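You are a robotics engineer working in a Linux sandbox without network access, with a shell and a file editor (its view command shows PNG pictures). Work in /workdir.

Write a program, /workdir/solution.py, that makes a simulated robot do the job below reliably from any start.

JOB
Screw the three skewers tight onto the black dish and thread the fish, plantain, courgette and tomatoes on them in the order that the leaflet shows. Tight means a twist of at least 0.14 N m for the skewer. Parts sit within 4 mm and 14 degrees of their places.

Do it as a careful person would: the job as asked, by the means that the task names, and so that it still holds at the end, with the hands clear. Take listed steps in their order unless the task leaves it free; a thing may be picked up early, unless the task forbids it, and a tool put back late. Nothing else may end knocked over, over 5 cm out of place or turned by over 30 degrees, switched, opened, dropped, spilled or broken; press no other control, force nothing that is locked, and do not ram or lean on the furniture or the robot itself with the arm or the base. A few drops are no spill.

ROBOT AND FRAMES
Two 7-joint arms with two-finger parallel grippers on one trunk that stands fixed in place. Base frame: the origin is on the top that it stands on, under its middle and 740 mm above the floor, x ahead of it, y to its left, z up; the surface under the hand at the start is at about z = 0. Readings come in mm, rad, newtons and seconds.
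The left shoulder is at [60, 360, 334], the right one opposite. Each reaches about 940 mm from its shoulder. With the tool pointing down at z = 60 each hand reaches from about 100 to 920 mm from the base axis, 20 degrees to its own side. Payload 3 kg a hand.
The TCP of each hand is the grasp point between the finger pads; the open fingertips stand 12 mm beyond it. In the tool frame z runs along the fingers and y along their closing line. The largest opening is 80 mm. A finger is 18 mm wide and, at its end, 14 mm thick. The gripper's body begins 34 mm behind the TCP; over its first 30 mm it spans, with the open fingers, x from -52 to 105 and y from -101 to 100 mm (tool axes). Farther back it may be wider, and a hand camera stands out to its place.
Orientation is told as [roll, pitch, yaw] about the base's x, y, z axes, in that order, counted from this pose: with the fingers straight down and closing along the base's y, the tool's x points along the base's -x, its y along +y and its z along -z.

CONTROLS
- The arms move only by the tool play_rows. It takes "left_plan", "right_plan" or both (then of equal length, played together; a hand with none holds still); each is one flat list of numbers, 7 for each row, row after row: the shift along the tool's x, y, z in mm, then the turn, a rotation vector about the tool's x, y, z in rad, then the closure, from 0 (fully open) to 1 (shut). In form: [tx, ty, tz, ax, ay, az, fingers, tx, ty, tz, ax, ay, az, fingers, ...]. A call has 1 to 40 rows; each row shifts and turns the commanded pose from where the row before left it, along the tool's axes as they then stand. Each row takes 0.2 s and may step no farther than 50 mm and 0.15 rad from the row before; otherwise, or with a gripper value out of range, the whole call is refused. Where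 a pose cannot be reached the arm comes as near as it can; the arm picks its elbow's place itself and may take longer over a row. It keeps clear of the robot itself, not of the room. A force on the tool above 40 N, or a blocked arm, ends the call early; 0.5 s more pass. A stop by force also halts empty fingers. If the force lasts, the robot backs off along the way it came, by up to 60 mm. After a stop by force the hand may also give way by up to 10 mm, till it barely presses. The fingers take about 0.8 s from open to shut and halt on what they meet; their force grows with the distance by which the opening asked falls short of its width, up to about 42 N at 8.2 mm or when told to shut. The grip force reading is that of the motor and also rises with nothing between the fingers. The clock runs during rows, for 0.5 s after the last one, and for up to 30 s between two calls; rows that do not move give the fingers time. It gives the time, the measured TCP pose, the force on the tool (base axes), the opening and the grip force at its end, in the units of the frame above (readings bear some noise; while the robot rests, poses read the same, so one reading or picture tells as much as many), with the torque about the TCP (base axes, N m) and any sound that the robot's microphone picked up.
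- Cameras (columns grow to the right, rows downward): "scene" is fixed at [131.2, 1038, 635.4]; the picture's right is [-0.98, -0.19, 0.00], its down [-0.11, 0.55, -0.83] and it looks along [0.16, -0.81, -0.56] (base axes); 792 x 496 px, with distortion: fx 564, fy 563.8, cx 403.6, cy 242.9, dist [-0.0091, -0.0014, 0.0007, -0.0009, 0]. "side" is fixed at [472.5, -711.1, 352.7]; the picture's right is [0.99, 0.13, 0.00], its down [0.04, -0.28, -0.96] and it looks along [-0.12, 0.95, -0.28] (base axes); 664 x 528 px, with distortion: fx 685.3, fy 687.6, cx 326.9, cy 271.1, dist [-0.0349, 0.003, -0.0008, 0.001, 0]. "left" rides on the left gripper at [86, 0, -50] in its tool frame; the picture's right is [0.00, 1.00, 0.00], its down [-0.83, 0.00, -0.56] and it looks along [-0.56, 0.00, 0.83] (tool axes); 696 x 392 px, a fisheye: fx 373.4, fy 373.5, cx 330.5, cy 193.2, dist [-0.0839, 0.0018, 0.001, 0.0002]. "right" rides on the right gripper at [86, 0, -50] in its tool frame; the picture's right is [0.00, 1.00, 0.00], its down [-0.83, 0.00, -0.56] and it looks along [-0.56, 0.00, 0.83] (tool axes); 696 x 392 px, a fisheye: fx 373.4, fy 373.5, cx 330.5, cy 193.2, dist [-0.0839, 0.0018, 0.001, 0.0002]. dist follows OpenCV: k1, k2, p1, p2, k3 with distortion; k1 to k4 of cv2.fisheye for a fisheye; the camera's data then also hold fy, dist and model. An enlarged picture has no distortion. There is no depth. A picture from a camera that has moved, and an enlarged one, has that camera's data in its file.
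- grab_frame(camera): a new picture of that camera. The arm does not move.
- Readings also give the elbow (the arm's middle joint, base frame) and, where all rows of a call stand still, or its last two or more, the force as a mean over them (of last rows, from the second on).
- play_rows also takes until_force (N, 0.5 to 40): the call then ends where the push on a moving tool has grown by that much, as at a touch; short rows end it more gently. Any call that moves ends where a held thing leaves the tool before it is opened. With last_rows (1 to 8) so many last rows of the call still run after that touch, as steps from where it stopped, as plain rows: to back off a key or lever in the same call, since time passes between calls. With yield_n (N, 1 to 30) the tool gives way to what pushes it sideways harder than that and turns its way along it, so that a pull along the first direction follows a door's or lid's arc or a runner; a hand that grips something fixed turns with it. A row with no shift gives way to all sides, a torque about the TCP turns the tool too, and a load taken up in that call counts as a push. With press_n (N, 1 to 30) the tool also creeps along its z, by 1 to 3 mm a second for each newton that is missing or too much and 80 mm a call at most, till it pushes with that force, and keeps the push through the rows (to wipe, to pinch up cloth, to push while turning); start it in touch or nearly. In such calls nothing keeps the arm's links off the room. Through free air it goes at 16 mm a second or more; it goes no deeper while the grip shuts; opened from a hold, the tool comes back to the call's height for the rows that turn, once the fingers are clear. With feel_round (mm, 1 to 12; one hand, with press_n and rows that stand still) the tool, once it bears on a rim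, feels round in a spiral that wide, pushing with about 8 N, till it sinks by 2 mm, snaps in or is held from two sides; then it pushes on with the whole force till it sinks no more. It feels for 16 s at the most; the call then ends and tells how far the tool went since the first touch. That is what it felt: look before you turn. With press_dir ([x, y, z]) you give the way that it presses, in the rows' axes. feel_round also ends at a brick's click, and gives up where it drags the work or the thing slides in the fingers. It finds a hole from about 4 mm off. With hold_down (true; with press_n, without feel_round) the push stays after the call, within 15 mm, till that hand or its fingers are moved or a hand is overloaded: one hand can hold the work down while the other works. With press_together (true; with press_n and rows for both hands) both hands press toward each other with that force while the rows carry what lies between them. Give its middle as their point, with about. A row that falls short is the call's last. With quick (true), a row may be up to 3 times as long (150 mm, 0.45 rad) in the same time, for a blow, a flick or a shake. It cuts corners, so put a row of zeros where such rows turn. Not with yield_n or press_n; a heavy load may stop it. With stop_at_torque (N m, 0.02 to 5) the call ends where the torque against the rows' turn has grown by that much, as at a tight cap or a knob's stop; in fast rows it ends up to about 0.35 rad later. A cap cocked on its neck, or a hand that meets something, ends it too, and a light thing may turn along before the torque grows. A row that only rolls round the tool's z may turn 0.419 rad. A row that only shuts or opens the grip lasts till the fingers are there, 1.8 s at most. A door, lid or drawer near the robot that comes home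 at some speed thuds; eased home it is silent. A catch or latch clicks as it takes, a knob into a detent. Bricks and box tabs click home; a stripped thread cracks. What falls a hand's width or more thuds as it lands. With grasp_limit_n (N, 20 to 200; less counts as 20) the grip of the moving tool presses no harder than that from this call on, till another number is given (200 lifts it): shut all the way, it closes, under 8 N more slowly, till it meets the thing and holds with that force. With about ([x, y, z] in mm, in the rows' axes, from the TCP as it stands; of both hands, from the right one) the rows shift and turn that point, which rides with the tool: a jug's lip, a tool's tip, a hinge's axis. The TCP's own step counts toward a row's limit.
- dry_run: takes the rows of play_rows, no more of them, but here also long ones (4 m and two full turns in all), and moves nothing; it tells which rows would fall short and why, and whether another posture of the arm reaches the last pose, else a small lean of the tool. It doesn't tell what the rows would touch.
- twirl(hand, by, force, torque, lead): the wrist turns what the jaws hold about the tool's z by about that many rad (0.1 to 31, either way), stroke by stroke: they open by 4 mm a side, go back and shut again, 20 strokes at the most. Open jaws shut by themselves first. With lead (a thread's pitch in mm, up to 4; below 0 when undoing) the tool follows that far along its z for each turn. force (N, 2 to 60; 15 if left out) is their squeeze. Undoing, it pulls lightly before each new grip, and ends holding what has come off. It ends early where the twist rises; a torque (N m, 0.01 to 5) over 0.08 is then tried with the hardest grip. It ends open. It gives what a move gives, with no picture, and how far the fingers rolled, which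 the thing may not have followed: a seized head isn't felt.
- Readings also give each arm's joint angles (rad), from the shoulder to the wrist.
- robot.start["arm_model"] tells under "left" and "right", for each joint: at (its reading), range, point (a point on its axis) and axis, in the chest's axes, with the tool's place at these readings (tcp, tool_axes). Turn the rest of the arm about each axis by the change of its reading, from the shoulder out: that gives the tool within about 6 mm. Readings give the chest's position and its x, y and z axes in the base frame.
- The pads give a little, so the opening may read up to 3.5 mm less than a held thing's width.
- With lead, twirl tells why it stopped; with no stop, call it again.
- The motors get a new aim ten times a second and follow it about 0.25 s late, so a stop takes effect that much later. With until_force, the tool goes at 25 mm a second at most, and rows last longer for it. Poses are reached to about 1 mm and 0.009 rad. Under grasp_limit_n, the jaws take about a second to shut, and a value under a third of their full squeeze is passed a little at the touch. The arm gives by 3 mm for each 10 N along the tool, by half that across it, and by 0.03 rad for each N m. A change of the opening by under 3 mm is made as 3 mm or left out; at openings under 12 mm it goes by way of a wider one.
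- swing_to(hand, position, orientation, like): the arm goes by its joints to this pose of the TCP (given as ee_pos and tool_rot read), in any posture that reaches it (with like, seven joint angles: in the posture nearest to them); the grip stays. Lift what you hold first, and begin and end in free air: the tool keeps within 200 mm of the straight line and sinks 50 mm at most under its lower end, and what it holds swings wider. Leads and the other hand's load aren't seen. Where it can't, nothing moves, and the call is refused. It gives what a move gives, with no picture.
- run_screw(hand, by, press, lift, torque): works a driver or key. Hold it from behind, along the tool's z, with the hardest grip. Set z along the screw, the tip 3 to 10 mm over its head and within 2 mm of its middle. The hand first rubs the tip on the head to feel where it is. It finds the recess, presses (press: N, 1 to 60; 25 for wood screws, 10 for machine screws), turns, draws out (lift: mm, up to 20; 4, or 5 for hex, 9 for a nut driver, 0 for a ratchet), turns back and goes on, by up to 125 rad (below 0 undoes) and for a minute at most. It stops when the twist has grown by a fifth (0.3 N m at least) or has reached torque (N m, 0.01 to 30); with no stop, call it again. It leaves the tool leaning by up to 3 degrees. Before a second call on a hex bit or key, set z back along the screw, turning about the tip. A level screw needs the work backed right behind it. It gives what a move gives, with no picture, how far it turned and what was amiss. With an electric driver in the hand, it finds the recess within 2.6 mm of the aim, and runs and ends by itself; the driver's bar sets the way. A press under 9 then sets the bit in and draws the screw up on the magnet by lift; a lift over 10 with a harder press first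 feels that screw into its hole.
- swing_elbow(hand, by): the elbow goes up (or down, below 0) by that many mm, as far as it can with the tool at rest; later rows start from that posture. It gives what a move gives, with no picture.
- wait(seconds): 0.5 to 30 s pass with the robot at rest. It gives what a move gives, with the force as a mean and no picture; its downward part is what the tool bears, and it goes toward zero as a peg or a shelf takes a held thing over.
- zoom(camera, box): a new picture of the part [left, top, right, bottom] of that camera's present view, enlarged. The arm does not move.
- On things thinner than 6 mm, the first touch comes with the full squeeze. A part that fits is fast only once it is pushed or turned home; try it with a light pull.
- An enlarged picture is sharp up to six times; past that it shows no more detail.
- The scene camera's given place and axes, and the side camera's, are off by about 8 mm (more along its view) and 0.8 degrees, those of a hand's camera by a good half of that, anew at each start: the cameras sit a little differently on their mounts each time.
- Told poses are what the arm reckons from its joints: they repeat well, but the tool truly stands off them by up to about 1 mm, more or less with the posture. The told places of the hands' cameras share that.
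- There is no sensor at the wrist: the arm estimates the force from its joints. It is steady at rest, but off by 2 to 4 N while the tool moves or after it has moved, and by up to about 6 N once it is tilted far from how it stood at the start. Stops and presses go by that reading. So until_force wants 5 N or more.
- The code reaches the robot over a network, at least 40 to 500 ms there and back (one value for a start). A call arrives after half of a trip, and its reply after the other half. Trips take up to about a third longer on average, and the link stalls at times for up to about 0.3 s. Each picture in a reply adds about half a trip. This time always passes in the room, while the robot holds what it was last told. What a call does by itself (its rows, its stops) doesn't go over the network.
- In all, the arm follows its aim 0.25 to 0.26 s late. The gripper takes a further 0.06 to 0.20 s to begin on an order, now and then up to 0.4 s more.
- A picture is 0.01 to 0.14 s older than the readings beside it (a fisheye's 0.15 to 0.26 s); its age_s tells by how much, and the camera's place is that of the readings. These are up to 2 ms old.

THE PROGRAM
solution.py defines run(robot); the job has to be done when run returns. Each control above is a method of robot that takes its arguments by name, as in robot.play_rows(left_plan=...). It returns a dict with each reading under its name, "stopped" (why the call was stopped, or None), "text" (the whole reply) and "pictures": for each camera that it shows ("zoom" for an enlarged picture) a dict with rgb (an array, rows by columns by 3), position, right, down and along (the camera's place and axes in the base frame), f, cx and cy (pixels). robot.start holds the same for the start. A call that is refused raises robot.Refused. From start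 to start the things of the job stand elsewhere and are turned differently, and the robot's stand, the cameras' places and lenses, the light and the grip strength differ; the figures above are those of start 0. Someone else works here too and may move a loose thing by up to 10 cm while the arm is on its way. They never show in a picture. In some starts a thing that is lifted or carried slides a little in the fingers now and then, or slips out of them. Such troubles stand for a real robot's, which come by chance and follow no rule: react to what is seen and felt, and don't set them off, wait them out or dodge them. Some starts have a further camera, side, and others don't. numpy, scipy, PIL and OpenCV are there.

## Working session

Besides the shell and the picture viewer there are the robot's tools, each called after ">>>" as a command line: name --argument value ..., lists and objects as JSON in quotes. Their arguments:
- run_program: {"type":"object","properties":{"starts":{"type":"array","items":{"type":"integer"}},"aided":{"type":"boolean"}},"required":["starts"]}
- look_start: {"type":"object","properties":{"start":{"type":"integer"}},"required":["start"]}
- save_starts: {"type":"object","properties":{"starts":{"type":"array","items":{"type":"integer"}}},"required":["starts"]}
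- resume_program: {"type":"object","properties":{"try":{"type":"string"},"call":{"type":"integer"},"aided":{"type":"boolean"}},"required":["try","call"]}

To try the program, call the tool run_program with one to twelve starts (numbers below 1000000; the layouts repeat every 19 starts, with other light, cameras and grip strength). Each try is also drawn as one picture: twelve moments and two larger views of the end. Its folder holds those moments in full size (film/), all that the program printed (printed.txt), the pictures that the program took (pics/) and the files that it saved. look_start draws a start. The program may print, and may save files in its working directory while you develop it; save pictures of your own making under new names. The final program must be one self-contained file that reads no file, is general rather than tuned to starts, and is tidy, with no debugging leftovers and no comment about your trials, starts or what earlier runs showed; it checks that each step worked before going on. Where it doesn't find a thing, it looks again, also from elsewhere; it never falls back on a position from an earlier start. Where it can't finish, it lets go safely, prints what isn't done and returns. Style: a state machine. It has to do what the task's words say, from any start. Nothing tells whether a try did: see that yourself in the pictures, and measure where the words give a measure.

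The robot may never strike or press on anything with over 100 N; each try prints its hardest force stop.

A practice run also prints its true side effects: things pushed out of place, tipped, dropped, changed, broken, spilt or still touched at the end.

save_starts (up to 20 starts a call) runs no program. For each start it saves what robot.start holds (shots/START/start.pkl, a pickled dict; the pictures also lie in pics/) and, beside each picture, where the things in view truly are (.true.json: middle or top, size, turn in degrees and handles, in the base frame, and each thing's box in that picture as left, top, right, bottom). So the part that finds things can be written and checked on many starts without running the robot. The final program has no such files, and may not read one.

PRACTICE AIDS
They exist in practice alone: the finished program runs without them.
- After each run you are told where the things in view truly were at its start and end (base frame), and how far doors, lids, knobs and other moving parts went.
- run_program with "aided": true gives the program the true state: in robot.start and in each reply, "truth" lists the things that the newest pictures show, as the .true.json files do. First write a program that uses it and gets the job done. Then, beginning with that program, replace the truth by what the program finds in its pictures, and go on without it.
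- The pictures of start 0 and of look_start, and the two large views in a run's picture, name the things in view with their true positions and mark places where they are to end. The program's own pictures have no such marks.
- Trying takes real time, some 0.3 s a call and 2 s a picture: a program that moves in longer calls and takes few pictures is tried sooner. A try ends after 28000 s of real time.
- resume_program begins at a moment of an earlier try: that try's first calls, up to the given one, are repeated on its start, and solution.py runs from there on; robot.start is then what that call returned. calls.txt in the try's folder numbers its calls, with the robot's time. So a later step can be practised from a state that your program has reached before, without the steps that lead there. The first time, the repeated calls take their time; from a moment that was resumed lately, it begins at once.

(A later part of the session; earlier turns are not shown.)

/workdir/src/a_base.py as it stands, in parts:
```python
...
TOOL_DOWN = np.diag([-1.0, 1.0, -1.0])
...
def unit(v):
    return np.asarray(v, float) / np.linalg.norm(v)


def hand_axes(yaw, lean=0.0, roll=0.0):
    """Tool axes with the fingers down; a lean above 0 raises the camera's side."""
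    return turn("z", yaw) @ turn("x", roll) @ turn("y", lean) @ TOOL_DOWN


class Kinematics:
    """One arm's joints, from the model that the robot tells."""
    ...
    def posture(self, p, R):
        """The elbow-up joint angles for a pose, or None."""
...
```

```bash
cd /workdir; cat solution.py; cat tmp/summ.py; cat tmp/mont.py; cat tmp/geo.py; ls shots/0 shots/0/pics; cat shots/0/pics/000_right.json; head -c 2500 shots/0/pics/000_scene.true.json
```

```text
import sys; sys.path.insert(0,'/workdir'); sys.path.insert(0,'/workdir/src')
from a_base import *
import time
def run(robot):
    s=robot.start
    K={h:Kinematics(s['arm_model'][h],np.array(s['chest position'])) for h in('left','right')}
    def swing(h,p,R):
        p=np.array(p,float); t=time.time(); q=K[h].posture(p,R); t1=time.time()
        if q is None: print('no ik',h,p); return
        e=Rotation.from_matrix(R@TOOL_DOWN).as_euler('xyz')
        try: r=robot.swing_to(hand=h,position=[float(x) for x in p],orientation=[float(x) for x in e],like=[float(x) for x in q])
        except robot.Refused as ex: print('refused',ex); return
        print(h,p,e.round(3),'->',r['time'],r[h+'_ee_pos'],r[h+'_tool_rot'],q.round(2),r[h+'_joint angles'],'ik %.3f real %.1f'%(t1-t,time.time()-t1),r['stopped'],[l for l in r['text'].split('\n') if not l.startswith(('left','right','chest','time'))])
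    d=np.radians(34)
    swing('right',[300,-600,420],hand_axes(-0.8,0.3))
    for y in (450,150):
        swing('left',[403,y,430],hand_axes(0,d)); robot.grab_frame(camera='left')
    swing('left',[300,600,420],hand_axes(0.8,0.3))
    for y in (-450,-150):
        swing('right',[403,y,430],hand_axes(0,d)); robot.grab_frame(camera='right')
    swing('right',[350,100,230],hand_axes(2.0,0))
    swing('right',[350,100,230],hand_axes(-1.0,0))
    swing('right',[240,-400,230],hand_axes(0,0.7))
    swing('right',[190,330,230],hand_axes(1.3,-0.1))
    robot.grab_frame(camera='scene')
import json,glob,pickle
for i in range(20):
    th={}
    for f in glob.glob(f'shots/{i}/pics/*.true.json'):
        for t in json.load(open(f))['things']:
            th[(t['name'],tuple(t['centre']))]=t
    s=pickle.load(open(f'shots/{i}/start.pkl','rb'))
    print('---',i,list(s['pictures']),s['left_ee_pos'],s['right_ee_pos'],s['pictures']['scene']['position'],s['pictures']['left']['f'],s['pictures']['left']['rgb'].shape, s['pictures']['left'].get('model'))
    by={}
    for k,t in sorted(th.items()):
        by.setdefault(t['name'],[]).append(f"({t['centre'][0]:.0f},{t['centre'][1]:.0f},{t['centre'][2]:.0f} y{t['yaw']:.0f}"+(f" TILT{t['tilt']}" if t['tilt'] else '')+")")
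    print('   ',' | '.join(n.split()[0][:4]+n[-4:]*(n=='skewer dish')+' '+''.join(v) for n,v in by.items()))
import sys,cv2,numpy as np
# usage: mont.py out cols cellw files...
out,cols,w=sys.argv[1],int(sys.argv[2]),int(sys.argv[3])
ims=[]
for f in sys.argv[4:]:
    im=cv2.imread(f); s=w/im.shape[1]
    im=cv2.resize(im,None,fx=s,fy=s,interpolation=cv2.INTER_AREA)
    cv2.putText(im,f.split('/')[-1][:-4],(3,14),0,0.5,(255,0,255),1)
    ims.append(im)
rows=[]
for i in range(0,len(ims),cols):
    r=ims[i:i+cols]; H=max(x.shape[0] for x in r)
    c=np.zeros((H,w*cols,3),np.uint8)
    for j,x in enumerate(r): c[:x.shape[0],j*w:j*w+x.shape[1]]=x[:,:w]
    rows.append(c)
cv2.imwrite(out,np.vstack(rows))
import json,numpy as np,cv2
def cam(f):
    c=json.load(open(f)); 
    for k in ('position','right','down','along'): c[k]=np.array(c[k],float)
    return c
def ray(c,u,v):
    x=(u-c['cx'])/c['f']; y=(v-c['cy'])/c.get('fy',c['f'])
    if c.get('model')=='fisheye':
        x,y=cv2.fisheye.undistortPoints(np.array([[[x,y]]]),np.eye(3),np.array(c['dist']))[0,0]
    return x*c['right']+y*c['down']+c['along']
def onz(c,u,v,z):
    d=ray(c,u,v); return c['position']+d*(z-c['position'][2])/d[2]
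shots/0:
pics
start.pkl

shots/0/pics:
000_left.json
000_left.png
000_left.true.json
000_right.json
000_right.png
000_right.true.json
000_scene.json
000_scene.png
000_scene.true.json
000_side.json
000_side.png
000_side.true.json
{"position": [477.4, -47.0, 360.7], "right": [0.0003, 1.0, 0.001], "down": [0.8275, -0.0008, 0.5614], "along": [0.5614, 0.0007, -0.8275], "f": 373.4, "cx": 330.5, "cy": 193.2, "fy": 373.5, "dist": [-0.0839, 0.0018, 0.001, 0.0002], "model": "fisheye", "age_s": 0.224}{"time_s": 0.0, "things": [{"name": "skewer dish", "centre": [351.0, 189.0, 15.0], "size": [259.0, 120.0, 29.0], "yaw": -87.0, "tilt": 0, "foot_top_z": [0.0, 29.0], "box": [331, 213, 413, 301]}, {"name": "plantain slice", "centre": [210.0, 182.0, 11.0], "size": [41.0, 41.0, 21.0], "yaw": -20.0, "tilt": 0, "foot_top_z": [0.0, 21.0], "box": [440, 249, 462, 271]}, {"name": "fish chunk", "centre": [332.0, 566.0, 25.0], "size": [34.0, 34.0, 25.0], "yaw": -36.0, "tilt": 0, "foot_top_z": [12.0, 37.0], "box": [306, 388, 338, 424]}, {"name": "courgette slice", "centre": [547.0, -142.0, 9.0], "size": [44.0, 44.0, 17.0], "yaw": 56.0, "tilt": 0, "foot_top_z": [0.0, 17.0], "box": [322, 159, 340, 173]}, {"name": "cherry tomato", "centre": [177.0, -16.0, 14.0], "size": [34.0, 34.0, 28.0], "yaw": -35.0, "tilt": 0, "foot_top_z": [0.0, 28.0], "box": [471, 199, 487, 215]}, {"name": "courgette slice", "centre": [250.0, -138.0, 9.0], "size": [44.0, 44.0, 17.0], "yaw": 88.0, "tilt": 0, "foot_top_z": [0.0, 17.0], "box": [443, 172, 462, 187]}, {"name": "cherry tomato", "centre": [476.0, 126.0, 14.0], "size": [34.0, 34.0, 28.0], "yaw": -15.0, "tilt": 0, "foot_top_z": [0.0, 28.0], "box": [315, 217, 332, 234]}, {"name": "plantain slice", "centre": [180.0, 246.0, 11.0], "size": [41.0, 41.0, 21.0], "yaw": 16.0, "tilt":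 0, "foot_top_z": [0.0, 21.0], "box": [451, 272, 474, 294]}, {"name": "fish chunk", "centre": [225.0, 442.0, 25.0], "size": [34.0, 34.0, 25.0], "yaw": -53.0, "tilt": 0, "foot_top_z": [12.0, 37.0], "box": [404, 337, 432, 367]}, {"name": "fish chunk", "centre": [210.0, 583.0, 25.0], "size": [34.0, 34.0, 25.0], "yaw": -78.0, "tilt": 0, "foot_top_z": [12.0, 37.0], "box": [395, 416, 423, 450]}, {"name": "courgette slice", "centre": [516.0, 60.0, 9.0], "size": [44.0, 44.0, 17.0], "yaw": 60.0, "tilt": 0, "foot_top_z": [0.0, 17.0], "box": [306, 201, 326, 218]}, {"name": "cherry tomato", "centre": [455.0, 185.0, 14.0], "size": [34.0, 34.0, 28.0], "yaw": 117.0, "tilt": 0, "foot_top_z": [0.0, 28.0], "box": [316, 235, 334, 252]}, {"name": "plantain slice", "centre": [388.0, 398.0, 23.0], "size": [41.0, 41.0, 21.0], "yaw": -11.0, "tilt": 0, "foot_top_z": [12.0, 33.0], "box": [310, 305, 336, 331]}, {"name": "skewer", "centre": [321.0, -184.0, 85.0], "size": [25.0, 25.0, 145.0], "yaw": -85.0, "tilt": 0, "foot_top_z": [12.0, 157.0], "box": [420, 109, 431, 168]}, {"name": "skewer", "centre": [396.0, -178.0, 85.0], "size": [25.0, 25.0, 145.0], "yaw": -85.0, "tilt": 0, "foot_top_z": [12.0,
```

```bash
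cd /workdir; python tmp/summ.py | cut -c1-900; python -c "
import json
d=json.load(open('shots/0/pics/000_scene.true.json'))
print([ (t['name']) for t in d['things']]); print([k for k in d]); print(d['things'][-3:])"
```

```text
--- 0 ['scene', 'right', 'left', 'side'] [498.9, 450.5, 337.3] [563.7, -47.4, 309.9] [ 131.2 1038.   635.4] 373.4 (392, 696, 3) fisheye
    cher (177,-16,14 y-35)(455,185,14 y117)(476,126,14 y-15) | cour (250,-138,9 y88)(516,60,9 y60)(547,-142,9 y56) | fish (210,583,25 y-78)(225,442,25 y-53)(332,566,25 y-36) | plan (180,246,11 y16)(210,182,11 y-20)(388,398,23 y-11) | skew (321,-184,85 y-85)(396,-178,85 y-85)(471,-172,85 y-85) | skewdish (351,189,15 y-87)
--- 1 ['scene', 'right', 'left', 'side'] [550.6, 141.6, 307.3] [443.7, -288.4, 314.5] [ 81.1 957.1 396.1] 373.4 (392, 696, 3) fisheye
    cher (247,-211,26 y-142)(442,-146,15 y-174 TILT62)(467,-435,14 y138) | cour (395,-429,9 y52)(509,3,9 y-75)(525,-290,9 y-115) | fish (184,207,13 y-98)(385,330,25 y-97)(443,79,13 y-16) | plan (224,368,18 y147 TILT27)(262,180,20 y-42 TILT34)(484,221,23 y71) | skew (279,-331,85 y-92)(354,-333,85 y-92)(429,-336,85 y-92) | skewdish (260,-7,15 y157)
--- 2 ['scene', 'right', 'left', 'side'] [483.7, -35.0, 324.4] [371.8, -448.8, 246.9] [422.  703.1 816.3] 373.4 (392, 696, 3) fisheye
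    cher (487,-375,26 y80)(498,-489,14 y-172)(503,-230,14 y117) | cour (186,-401,9 y-113)(227,-103,9 y160)(427,-544,9 y116) | fish (329,205,25 y-153)(456,-81,13 y153)(481,37,17 y20 TILT90) | plan (228,-18,11 y-52)(459,296,11 y58)(526,-137,11 y52) | skew (285,-455,85 y-99)(359,-467,85 y-99)(433,-479,85 y-99) | skewdish (355,-92,15 y-89)
--- 3 ['scene', 'right', 'left', 'side'] [484.9, 15.4, 259.8] [499.1, -398.0, 299.8] [ 339.9 -830.1  792.4] 373.4 (392, 696, 3) fisheye
    cher (194,-394,14 y-76)(522,-468,14 y45)(522,-142,14 y-86) | cour (431,-182,15 y179 TILT18)(449,-75,9 y-37)(575,-293,16 y-169 TILT22) | fish (145,223,13 y128)(180,57,17 y175 TILT90)(491,10,13 y55) | plan (225,317,11 y-115)(316,300,11 y-52)(370,160,23 y-148) | skew (374,-384,85 y-84)(449,-376,85 y-84)(524,-368,85 y-84) | skewdish (233,-106,15 y-89)
--- 4 ['scene', 'right', 'left', 'side'] [526.4, 194.2, 332.5] [530.1, -259.2, 346.3] [264.7 803.6 887.7] 373.4 (392, 696, 3) fisheye
    cher (192,-48,14 y111)(397,74,14 y87)(408,-198,26 y-86) | cour (273,-341,9 y156)(404,-11,9 y3)(463,68,9 y-133) | fish (321,277,25 y-86)(425,430,25 y82)(502,139,13 y-41) | plan (206,261,11 y-108)(320,508,11 y-162)(406,186,11 y122) | skew (368,-241,85 y-99)(442,-253,85 y-99)(516,-266,85 y-99) | skewdish (191,86,15 y-3)
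--- 5 ['scene', 'right', 'left', 'side'] [592.4, 98.2, 313.7] [491.5, -428.0, 280.2] [154.6 734.7 657.9] 373.4 (392, 696, 3) fisheye
    cher (230,-99,14 y108)(293,-543,14 y-179)(461,-129,14 y134) | cour (344,-362,21 y139)(367,-531,9 y-162)(527,-394,9 y77) | fish (184,196,13 y-36)(208,12,13 y-125)(351,92,25 y-95) | plan (418,186,23 y-83)(435,308,11 y174)(472,-51,11 y41) | skew (269,-424,85 y-88)(344,-422,85 y-88)(419,-420,85 y-88) | skewdish (355,-88,15 y-90)
--- 6 ['scene', 'right', 'left', 'side'] [484.9, 8.3, 273.8] [360.4, -431.9, 343.7] [160.5 878.  420.4] 373.4 (392, 696, 3) fisheye
    cher (233,-215,14 y10)(381,-370,26 y104)(386,-516,14 y58) | cour (218,-485,15 y12 TILT19)(440,-214,9 y68)(519,-301,9 y133) | fish (188,225,13 y-12)(197,50,13 y9)(468,39,25 y-69) | plan (203,157,11 y32)(417,225,23 y-132)(527,-83,11 y78) | skew (280,-445,85 y-90)(355,-445,85 y-90)(430,-445,85 y-90) | skewdish (278,-83,15 y177)
--- 7 ['scene', 'right', 'left', 'side'] [553.9, -79.9, 285.1] [445.9, -484.6, 272.4] [ -390.4 -1093.4   944.9] 373.4 (392, 696, 3) fisheye
    cher (185,-528,14 y-178)(511,-172,14 y-128)(513,-560,14 y45) | cour (289,-608,9 y-128)(491,-331,9 y-87)(526,-420,9 y-44) | fish (153,-55,18 y-108 TILT25)(155,75,25 y-68)(437,-156,13 y-111) | plan (185,-299,11 y158)(452,-236,11 y176)(454,202,11 y126) | skew (280,-545,85 y-90)(355,-545,85 y-90)(430,-545,85 y-90) | skewdish (314,-216,15 y-87)
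--- 8 ['scene', 'right', 'left', 'side'] [484.0, -36.6, 300.4] [494.0, -455.5, 266.2] [ 333.2 -946.9  665.9] 373.4 (392, 696, 3) fisheye
    cher (182,-353,14 y-61 TILT180)(311,-368,26 y-125)(503,-448,14 y64) | cour (193,-447,9 y138)(418,-515,9 y65)(479,-207,9 y174) | fish (166,286,13 y-40)(274,126,25 y3)(402,296,25 y-39) | plan (181,164,11 y131)(197,13,11 y159)(389,141,23 y-166) | skew (280,-445,85 y-90)(355,-445,85 y-90)(430,-445,85 y-90) | skewdish (362,-108,15 y-84)
--- 9 ['scene', 'right', 'left', 'side'] [665.6, 146.5, 324.6] [489.4, -266.7, 270.3] [  25.7 -719.1  725.3] 373.4 (392, 696, 3) fisheye
    cher (294,-276,26 y167)(322,-429,14 y82)(443,1,14 y-127) | cour (183,-84,9 y-11)(224,-263,9 y76)(507,-379,9 y-89) | fish (257,420,19 y-37 TILT22)(432,193,13 y49)(440,267,25 y147) | plan (202,229,11 y23)(266,293,23 y100)(431,443,18 y-26 TILT26) | skew (295,-326,85 y-90)(370,-326,85 y-90)(445,-326,85 y-90) | skewdish (306,3,15 y-83)
--- 10 ['scene', 'right', 'left', 'side'] [531.1, 51.8, 339.7] [536.6, -432.7, 347.1] [ 406.7 -939.1  695.8] 373.4 (392, 696, 3) fisheye
    cher (180,-404,14 y-114)(367,-535,14 y-133)(503,-328,14 y168) | cour (384,-233,9 y-13)(469,-494,9 y125)(525,-266,9 y-112) | fish (267,65,25 y20)(343,120,25 y11)(433,179,25 y-146) | plan (193,238,11 y-166)(254,312,11 y-109)(433,270,11 y-128) | skew (241,-455,85 y-90)(316,-456,85 y-90)(391,-456,85 y-90) | skewdish (395,-107,15 y-5)
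--- 11 ['scene', 'right', 'left', 'side'] [565.9, 213.9, 330.0] [555.5, -296.1, 341.6] [ 69.1 764.6 690.5] 373.4 (392, 696, 3) fisheye
    cher (193,-163,14 y0)(489,-102,14 y118)(521,-238,14 y-39) | cour (186,-252,9 y-61)(210,-403,9 y-2)(327,-242,21 y84) | fish (218,382,13 y29)(335,257,25 y-30)(342,394,13 y5) | plan (187,33,11 y-147)(192,-64,11 y29)(491,162,17 y53 TILT24) | skew (269,-351,85 y-86)(344,-346,85 y-86)(419,-341,85 y-86) | skewdish (327,-14,15 y-85)
--- 12 ['scene', 'right', 'left', 'side'] [614.2, 76.2, 271.5] [488.7, -327.1, 329.9] [209.3 846.7 656.9] 373.4 (392, 696, 3) fisheye
    cher (337,-252,26 y-37)(485,13,14 y-54)(507,-357,14 y25) | cour (189,-308,9 y97)(345,-426,9 y96)(489,-281,21 y-142) | fish (270,436,13 y173)(328,293,25 y-65)(336,390,25 y1) | plan (416,414,18 y122 TILT26)(470,111,11 y-83)(498,-68,11 y-45) | skew (295,-342,85 y-91)(370,-343,85 y-91)(445,-343,85 y-91) | skewdish (287,-2,15 y-77)
--- 13 ['scene', 'right', 'left', 'side'] [476.9, 507.6, 345.4] [553.1, 83.6, 316.1] [204.  768.7 898.3] 373.4 (392, 696, 3) fisheye
    cher (185,-165,14 y173)(190,-21,14 y-114)(524,79,14 y117) | cour (361,-207,9 y90)(371,-35,21 y136)(448,285,9 y139) | fish (225,266,13 y64)(422,353,18 y-168 TILT27)(494,502,19 y7 TILT28) | plan (187,417,11 y112)(203,567,11 y116)(222,345,11 y-75) | skew (280,-145,85 y-90)(355,-145,85 y-90)(430,-145,85 y-90) | skewdish (335,188,15 y-90)
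--- 14 ['scene', 'right', 'left', 'side'] [488.6, 206.8, 275.4] [583.9, -348.9, 271.7] [182.9 831.9 693.1] 373.4 (392, 696, 3) fisheye
    cher (353,-474,14 y33)(442,-6,14 y-52)(511,-343,14 y69) | cour (191,-244,9 y18)(192,-427,9 y-162)(526,-19,9 y120) | fish (185,137,13 y109)(328,358,13 y-37)(405,272,25 y7) | plan (189,312,11 y77)(338,189,23 y134)(496,224,16 y-91 TILT18) | skew (280,-395,85 y-90)(355,-395,85 y-90)(430,-395,85 y-90) | skewdish (308,-52,15 y-73)
--- 15 ['scene', 'right', 'left', 'side'] [497.4, 452.7, 275.5] [540.0, -12.0, 268.0] [ 60.8 849.3 701.8] 373.4 (392, 696, 3) fisheye
    cher (194,-35,14 y32)(206,35,14 y-80)(472,35,14 y-145) | cour (178,-232,9 y-117)(307,-146,21 y166)(441,162,9 y-155) | fish (236,348,25 y33)(313,331,25 y-26)(493,295,18 y-176 TILT24) | plan (202,454,11 y-113)(212,157,11 y-127)(318,394,23 y177) | skew (305,-262,85 y-101)(378,-277,85 y-101)(452,-292,85 y-101) | skewdish (335,88,15 y-90)
--- 16 ['scene', 'right', 'left', 'side'] [536.8, 182.7, 298.3] [472.4, -297.2, 291.0] [261.3 747.7 795.1] 373.4 (392, 696, 3) fisheye
    cher (207,-205,14 y111)(352,-200,26 y17)(500,-184,14 y-174) | cour (443,-174,21 y-4)(463,-433,9 y-108)(516,-331,9 y167) | fish (223,169,25 y141)(451,186,13 y-119)(481,71,13 y177) | plan (181,88,11 y-6)(329,234,23 y174)(439,252,18 y62 TILT28) | skew (280,-345,85 y-90)(355,-345,85 y-90)(430,-345,85 y-90) | skewdish (377,2,15 y-88)
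--- 17 ['scene', 'right', 'left', 'side'] [614.3, -77.0, 236.8] [363.3, -565.1, 241.5] [  -6.8 -823.2  852. ] 373.4 (392, 696, 3) fisheye
    cher (177,-204,14 y134)(238,-244,14 y176)(516,-206,14 y-72) | cour (154,-569,16 y99 TILT22)(400,-631,9 y146)(473,-622,9 y63) | fish (126,170,25 y149)(260,223,19 y152 TILT24)(443,-97,13 y-110) | plan (378,96,18 y-88 TILT28)(439,-169,11 y-63) | skew (213,-538,85 y-89)(288,-537,85 y-89)(363,-537,85 y-89) | skew (287,-467,12 y-89) | skewdish (335,-212,15 y-90)
--- 18 ['scene', 'right', 'left', 'side'] [517.2, 428.4, 285.8] [642.0, -101.1, 241.3] [132.6 854.8 747.7] 373.4 (392, 696, 3) fisheye
    cher (198,-207,14 y11)(508,-306,14 y58)(592,-169,14 y-63 TILT180) | cour (193,-63,9 y-37)(354,-37,21 y127)(413,-333,9 y1) | fish (194,347,13 y-104)(268,437,25 y110)(494,287,17 y-3 TILT90) | plan (251,294,18 y-81 TILT27)(306,218,11 y145)(337,501,23 y102) | skew (341,-212,85 y-89)(416,-210,85 y-89)(491,-209,85 y-89) | skewdish (325,82,15 y2)
--- 19 ['scene', 'right', 'left', 'side'] [383.7, 481.2, 240.8] [576.0, 23.0, 317.8] [-184.8 -330.7  829.1] 373.4 (392, 696, 3) fisheye
    cher (177,-16,14 y-35)(455,185,14 y117)(476,126,14 y-15) | cour (250,-138,9 y88)(516,60,9 y60)(547,-142,9 y56) | fish (210,583,25 y-78)(225,442,25 y-53)(332,566,25 y-36) | plan (180,246,11 y16)(210,182,11 y-20)(388,398,23 y-11) | skew (321,-184,85 y-85)(396,-178,85 y-85)(471,-172,85 y-85) | skewdish (351,189,15 y-87)
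['skewer dish', 'plantain slice', 'fish chunk', 'courgette slice', 'cherry tomato', 'courgette slice', 'cherry tomato', 'plantain slice', 'fish chunk', 'fish chunk', 'courgette slice', 'cherry tomato', 'plantain slice', 'skewer', 'skewer', 'skewer']
['time_s', 'things']
[{'name': 'skewer', 'centre': [321.0, -184.0, 85.0], 'size': [25.0, 25.0, 145.0], 'yaw': -85.0, 'tilt': 0, 'foot_top_z': [12.0, 157.0], 'box': [420, 109, 431, 168]}, {'name': 'skewer', 'centre': [396.0, -178.0, 85.0], 'size': [25.0, 25.0, 145.0], 'yaw': -85.0, 'tilt': 0, 'foot_top_z': [12.0, 157.0], 'box': [390, 107, 400, 166]}, {'name': 'skewer', 'centre': [471.0, -172.0, 85.0], 'size': [25.0, 25.0, 145.0], 'yaw': -85.0, 'tilt': 0, 'foot_top_z': [12.0, 157.0], 'box': [359, 106, 370, 165]}]
```

View /workdir/start0/pics/000_scene.png

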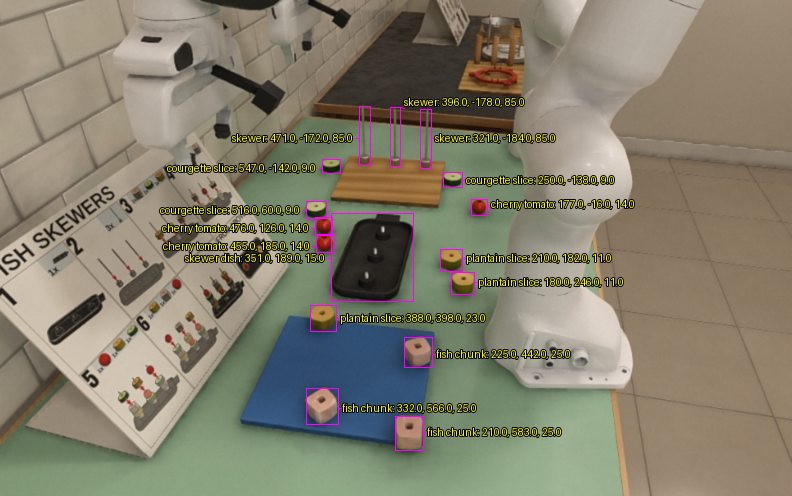

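```bash
cd /workdir; ls runs/013_start1/pics; python tmp/mont.py tmp/a.png 2 696 runs/013_start1/pics/*_left.png runs/013_start1/pics/*_right.png
```

```text
000_left.json
000_left.png
000_right.json
000_right.png
000_scene.json
000_scene.png
000_side.json
000_side.png
003_left.json
003_left.png
006_left.json
006_left.png
010_right.json
010_right.png
012_right.json
012_right.png
017_scene.json
017_scene.png
```

```bash
cd /workdir; P=runs/013_start1/pics; python tmp/mont.py tmp/a.png 2 696 $P/003_left.png $P/006_left.png $P/012_right.png $P/010_right.png; python -c "
import pickle
s=pickle.load(open('shots/0/start.pkl','rb'))
print(s.keys()); print(s['arm_model']); print(s['text'])"
```

```text
dict_keys(['stopped', 'text', 'time', 'left_ee_pos', 'left_tool_rot', 'left_force', 'left_ft_torque', 'left_opening', 'left_gripper_force', 'left_joint angles', 'left_elbow', 'right_ee_pos', 'right_tool_rot', 'right_force', 'right_ft_torque', 'right_opening', 'right_gripper_force', 'right_joint angles', 'right_elbow', 'chest position', 'chest axes', 'pictures', 'arm_model'])
{'left': {'at': [-0.19984, -0.30299, -0.00349, 2.38499, -0.0007, 1.05889, -0.20298], 'range': [[-2.86234, 2.86234], [-1.72788, 1.72788], [-2.86234, 2.86234], [0.10472, 3.03687], [-2.86234, 2.86234], [-0.57596, 3.12414], [-3.64774, 2.07694]], 'point': [[60.0, 360.0, 0.0], [60.0, 360.0, 0.0], [-32.4, 341.3, 301.6], [44.7, 357.2, 326.3], [412.3, 432.8, 210.3], [412.3, 432.8, 210.3], [498.5, 450.5, 103.4]], 'axis': [[0.0, 0.0, -1.0], [-0.1986, 0.9801, 0.0], [0.2924, 0.0592, -0.9545], [-0.2018, 0.9794, -0.001], [-0.8543, -0.1755, 0.4893], [-0.2014, 0.9795, -0.0004], [-0.0006, 0.0003, 1.0]], 'slides': [False, False, False, False, False, False, False], 'tcp': [498.6, 450.5, 3.4], 'tool_axes': [[-1.0, 0.0001, -0.0006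], [0.0001, 1.0, -0.0003], [0.0006, -0.0003, -1.0]]}, 'right': {'at': [0.47124, 0.15464, 0.08866, 1.93016, -0.01536, 1.05784, 0.56671], 'range': [[-2.86234, 2.86234], [-1.72788, 1.72788], [-2.86234, 2.86234], [0.10472, 3.03687], [-2.86234, 2.86234], [-0.57596, 3.12414], [-3.64774, 2.07694]], 'point': [[60.0, -360.0, 0.0], [60.0, -360.0, 0.0], [103.4, -337.9, 312.3], [172.4, -294.5, 299.6], [489.5, -94.4, 182.9], [489.5, -94.4, 182.9], [563.7, -47.2, 75.9]], 'axis': [[0.0, 0.0, 1.0], [-0.4539, 0.891, 0.0], [0.1372, 0.0699, 0.9881], [-0.5301, 0.8478, 0.0136], [0.7351, 0.4675, -0.491], [-0.5366, 0.8439, 0.0002], [-0.0004, 0.0, -1.0]], 'slides': [False, False, False, False, False, False, False], 'tcp': [563.7, -47.1, -24.1], 'tool_axes': [[-1.0, 0.0004, 0.0004], [0.0004, 1.0, 0.0], [-0.0004, 0.0, -1.0]]}}
time: 0.0
left_ee_pos: [498.9, 450.5, 337.3]
left_tool_rot: [0.0, 0.0, 0.0]
left_force: [0.0, 0.0, 0.0]
left_ft_torque: [0.0, 0.0, 0.0]
left_opening: 80.0
left_gripper_force: 0.0
left_joint angles: [-0.201, -0.304, -0.003, 2.386, 0.0, 1.059, -0.202]
left_elbow: [44.9, 357.1, 660.0]
right_ee_pos: [563.7, -47.4, 309.9]
right_tool_rot: [0.0, 0.0, 0.0]
right_force: [0.0, 0.0, 0.0]
right_ft_torque: [0.0, 0.0, 0.0]
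right_opening: 80.0
right_gripper_force: 0.0
right_joint angles: [0.471, 0.155, 0.089, 1.93, -0.016, 1.058, 0.567]
right_elbow: [171.9, -295.0, 634.0]
chest position: [-0.1, 0.2, 333.9]
chest axes: [[1.0, -0.0002, 0.0], [0.0002, 1.0, 0.0], [0.0, 0.0, 1.0]]
```

View /workdir/tmp/a.png

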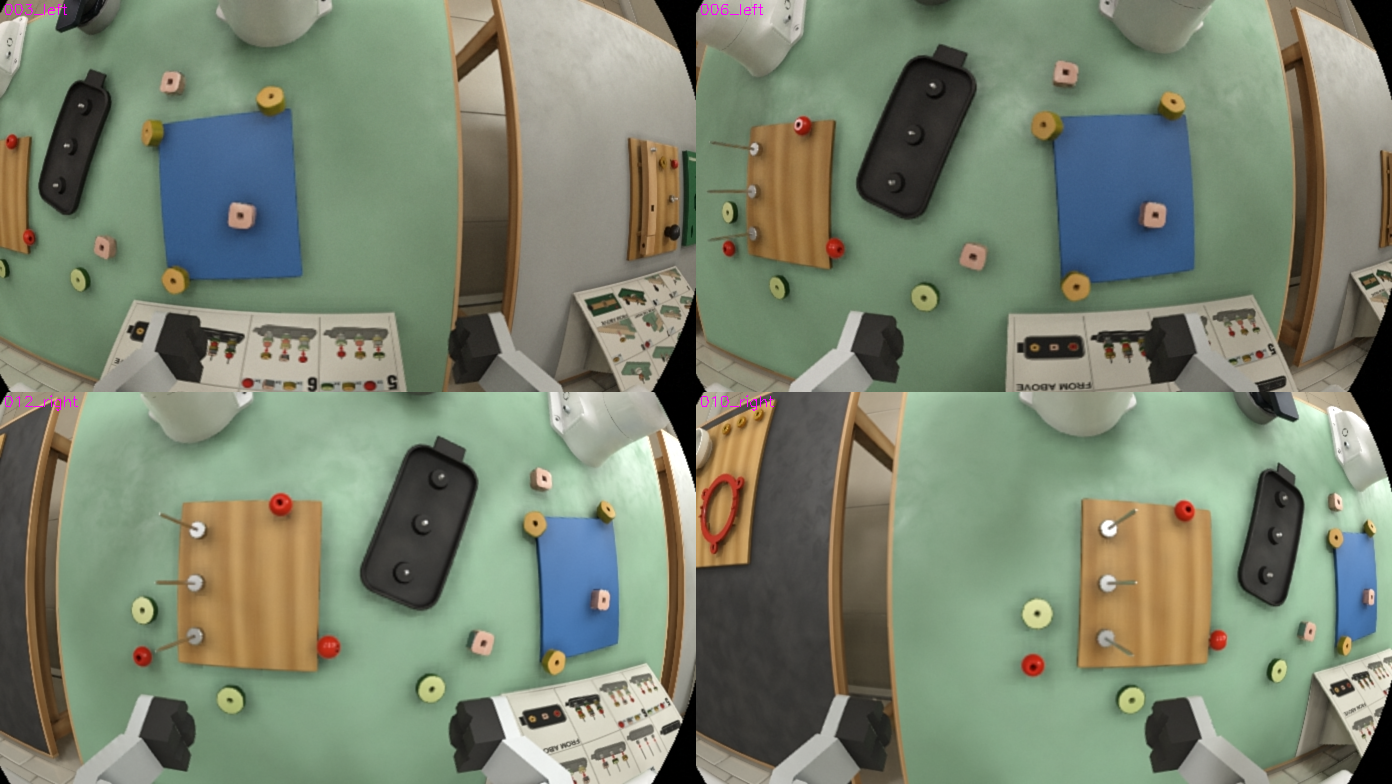

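```bash
cd /workdir; df -h . | tail -1; du -sh runs
cat > tmp/collect.py <<'EOF'
import sys; sys.path.insert(0,'/workdir'); sys.path.insert(0,'/workdir/src')
from a_base import *
import pickle, time
CAM=np.array([86.,0,-50]); ALONG=unit([-0.56,0,0.83])
def proj(pic,P):
    d=np.array(P)-pic['position']; c=np.array([d@pic['right'],d@pic['down'],d@pic['along']])
    u=cv2.fisheye.distortPoints(np.array([[c[:2]/c[2]]]),np.array([[pic['f'],0,pic['cx']],[0,pic['fy'],pic['cy']],[0,0,1]]),np.array(pic['dist']))
    return u[0,0],np.linalg.norm(d)
def run(robot):
    s=robot.start; out=[]; last=dict(s); truth={}
    K={h:Kinematics(s['arm_model'][h],np.array(s['chest position'])) for h in('left','right')}
    def note(r):
        T=r.get('truth') or []
        if isinstance(T,dict): T=T['things']
        for t in T: truth[(t['name'],tuple(t['centre']))]=t
        return T
    note(s)
    def swing(h,p,R,q=None):
        p=np.array(p,float); q=K[h].posture(p,R) if q is None else q
        if q is None: print('no ik',h,p); return False
        e=Rotation.from_matrix(R@TOOL_DOWN).as_euler('xyz')
        try: r=robot.swing_to(hand=h,position=[float(x) for x in p],orientation=[float(x) for x in e],like=[float(x) for x in q])
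        except robot.Refused as ex: print('refused',h,p.round(),e.round(2),ex); return False
        if r['stopped']: print('STOP',r['stopped'])
        last.update(r); return True
    def keep(tag,h,r,key):
        pic=dict(r['pictures'][key]); rgb=pic.pop('rgb'); pic['png']=cv2.imencode('.png',rgb)[1]
        out.append(dict(tag=tag,hand=h,kind=key,pic=pic,p=last[h+'_ee_pos'],rot=last[h+'_tool_rot'],truth=note(r)))
        return pic
    def frame(tag,h): return keep(tag,h,robot.grab_frame(camera=h),h)
    def zoom(tag,h,pic,P,r):
        (u,v),d=proj(pic,P); k=pic['f']*r/d
        try: keep(tag,h,robot.zoom(camera=h,box=[int(u-k),int(v-k),int(u+k),int(v+k)]),'zoom')
        except robot.Refused as ex: print('zoom refused',ex)
    def park(h):
        g=1 if h=='left' else -1
        return swing(h,[150,g*740,430],hand_axes(g*1.3,0.2))
    def looks(h,T,D,leans,yaws):
        az=np.arctan2(*(T-K[h].shoulder)[1::-1]); o=[]
        for lean in leans:
            for y in yaws:
                R=hand_axes(az+y,np.radians(lean)); p=T-R@(D*ALONG+CAM); p=T-R@((D+max(0,225-p[2])/abs((R@ALONG)[2]))*ALONG+CAM)
                q=K[h].posture(p,R)
                if q is not None and (p-150*R[:,2])[0]<660 and p[0]<600: o.append((p,R,q))
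        return o
    park('right'); d=np.radians(34)
    for h,g in(('left',1),('right',-1)):
        for y in (480,160):
            swing(h,[403,g*y,430],hand_axes(0,d)); frame('survey',h)
        dish=[t for t in truth.values() if t['name']=='skewer dish'][0]
        a=np.radians(dish['yaw']); T=np.array([dish['centre'][0]-12*np.cos(a),dish['centre'][1]-12*np.sin(a),20])
        for lean,y in ((34,0),(5,0),(10,1.6),(34,-1.6),(10,-1.6),(0,-2.6),(0,2.6)):
            for o in looks(h,T,270,[lean],[y]):
                if swing(h,*o): pic=frame('dish',h); zoom('dish',h,pic,T,100)
        mine=[t for t in list(truth.values()) if t['name'] not in('skewer dish',) and t['size'][0]<60 and t['centre'][1]*g>=0]
        for t in sorted(mine,key=lambda t:g*t['centre'][1]):
            T=np.array(t['centre'],float)
            if t['name']=='skewer': T[2]=28
            tag='%s %d %d'%(t['name'],T[0],T[1])
            for leans,yaws in (([34],[0,0.8,-0.8]),([2,62],[0,1.2,-1.2])):
                for o in looks(h,T,280,leans,yaws):
                    if swing(h,*o): pic=frame(tag,h); zoom(tag,h,pic,T,45); break
                else: print('no look',tag)
        park(h)
    pickle.dump(dict(shots=out,truth=list(truth.values()),model=s['arm_model']),open('data.pkl','wb'))
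    print(len(out),'pictures; time',last['time'])
EOF
cp tmp/collect.py solution.py
```

```text
/dev/vda        252G  1.6G   80G   2% /
96M	runs
```

>>> run_program --starts '[20,21]' --aided true

```text
start 20: the program ran to its end; ended at 129 s after 137 calls; force stops 0; side effects: none; picture: runs/014_start20/film.png
truly, at the start (base frame, mm): skewer dish middle [260.0, -7.0, 15.0], turned 157.0 degrees; plantain slice middle [484.0, 221.0, 23.0], turned 71.0 degrees; fish chunk middle [184.0, 207.0, 13.0], turned -98.0 degrees; courgette slice middle [525.0, -290.0, 9.0], turned -115.0 degrees; cherry tomato middle [247.0, -211.0, 26.0], turned -142.0 degrees; courgette slice middle [509.0, 3.0, 9.0], turned -75.0 degrees; cherry tomato middle [442.0, -146.0, 15.0], turned -174.0 degrees; plantain slice middle [224.0, 368.0, 18.0], turned 147.0 degrees; fish chunk middle [385.0, 330.0, 25.0], turned -97.0 degrees; fish chunk middle [443.0, 79.0, 13.0], turned -16.0 degrees; courgette slice middle [395.0, -429.0, 9.0], turned 52.0 degrees; cherry tomato middle [467.0, -435.0, 14.0], turned 138.0 degrees; plantain slice middle [262.0, 180.0, 20.0], turned -42.0 degrees; skewer middle [279.0, -331.0, 85.0], turned -92.0 degrees; skewer middle [354.0, -333.0, 85.0], turned -92.0 degrees; skewer middle [429.0, -336.0, 85.0], turned -92.0 degrees
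truly, at the end (base frame, mm): skewer dish middle [260.0, -7.0, 15.0], turned 157.0 degrees; plantain slice middle [484.0, 221.0, 23.0], turned 71.0 degrees; fish chunk middle [184.0, 207.0, 13.0], turned -98.0 degrees; courgette slice middle [525.0, -290.0, 9.0], turned -115.0 degrees; cherry tomato middle [247.0, -211.0, 26.0], turned -142.0 degrees; courgette slice middle [509.0, 3.0, 9.0], turned -75.0 degrees; cherry tomato middle [442.0, -146.0, 15.0], turned -174.0 degrees; plantain slice middle [224.0, 368.0, 18.0], turned 147.0 degrees; fish chunk middle [385.0, 330.0, 25.0], turned -97.0 degrees; fish chunk middle [443.0, 79.0, 13.0], turned -16.0 degrees; courgette slice middle [395.0, -429.0, 9.0], turned 52.0 degrees; cherry tomato middle [467.0, -435.0, 14.0], turned 138.0 degrees; plantain slice middle [262.0, 180.0, 20.0], turned -42.0 degrees; skewer middle [279.0, -331.0, 85.0], turned -92.0 degrees; skewer middle [354.0, -333.0, 85.0], turned -92.0 degrees; skewer middle [429.0, -336.0, 85.0], turned -92.0 degrees
STOP stopped (right hand): the arm was blocked (hand on something outside); the commanded pose is now the measured one
88 pictures; time 128.8

start 21: the program ran to its end; ended at 130 s after 134 calls; force stops 0; side effects: none; picture: runs/014_start21/film.png
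truly, at the start (base frame, mm): skewer dish middle [355.0, -92.0, 15.0], turned -89.0 degrees; plantain slice middle [459.0, 296.0, 11.0], turned 58.0 degrees; fish chunk middle [329.0, 205.0, 25.0], turned -153.0 degrees; courgette slice middle [427.0, -544.0, 9.0], turned 116.0 degrees; cherry tomato middle [487.0, -375.0, 26.0], turned 80.0 degrees; courgette slice middle [186.0, -401.0, 9.0], turned -113.0 degrees; cherry tomato middle [498.0, -488.0, 14.0], turned -172.0 degrees; plantain slice middle [526.0, -137.0, 11.0], turned 52.0 degrees; fish chunk middle [481.0, 37.0, 17.0], turned 20.0 degrees; fish chunk middle [456.0, -81.0, 13.0], turned 154.0 degrees; courgette slice middle [227.0, -103.0, 9.0], turned 160.0 degrees; cherry tomato middle [503.0, -230.0, 14.0], turned 117.0 degrees; plantain slice middle [228.0, -18.0, 11.0], turned -52.0 degrees; skewer middle [285.0, -455.0, 85.0], turned -99.0 degrees; skewer middle [359.0, -467.0, 85.0], turned -99.0 degrees; skewer middle [433.0, -479.0, 85.0], turned -99.0 degrees
truly, at the end (base frame, mm): skewer dish middle [355.0, -92.0, 15.0], turned -89.0 degrees; plantain slice middle [459.0, 296.0, 11.0], turned 58.0 degrees; fish chunk middle [329.0, 205.0, 25.0], turned -153.0 degrees; courgette slice middle [427.0, -544.0, 9.0], turned 116.0 degrees; cherry tomato middle [487.0, -375.0, 26.0], turned 80.0 degrees; courgette slice middle [186.0, -401.0, 9.0], turned -113.0 degrees; cherry tomato middle [498.0, -488.0, 14.0], turned -172.0 degrees; plantain slice middle [526.0, -137.0, 11.0], turned 52.0 degrees; fish chunk middle [481.0, 37.0, 17.0], turned 20.0 degrees; fish chunk middle [456.0, -81.0, 13.0], turned 154.0 degrees; courgette slice middle [227.0, -103.0, 9.0], turned 160.0 degrees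; cherry tomato middle [503.0, -230.0, 14.0], turned 117.0 degrees; plantain slice middle [228.0, -18.0, 11.0], turned -52.0 degrees; skewer middle [285.0, -455.0, 85.0], turned -99.0 degrees; skewer middle [359.0, -467.0, 85.0], turned -99.0 degrees; skewer middle [433.0, -479.0, 85.0], turned -99.0 degrees
no look courgette slice 186 -401
STOP stopped (right hand): the arm was blocked (hand on something outside); the commanded pose is now the measured one
86 pictures; time 129.7
```

```bash
cd /workdir; head -12 runs/014_start20/calls.txt | cut -c1-330; grep -n -i "block" runs/014_start2*/calls.txt | cut -c1-400; ls runs/014_start20/film
```

```text
1 2.6 s swing_to
2 4.5 s swing_to
3 4.6 s grab_frame
4 6.6 s swing_to
5 6.7 s grab_frame
6 8.6 s swing_to
7 8.6 s grab_frame
8 8.8 s zoom
9 10.8 s swing_to
10 10.9 s grab_frame
11 11.0 s zoom
12 13.8 s swing_to
00_0s.png
01_14s.png
02_27s.png
03_39s.png
04_49s.png
05_61s.png
06_68s.png
07_79s.png
08_93s.png
09_105s.png
10_120s.png
11_129s.png
```

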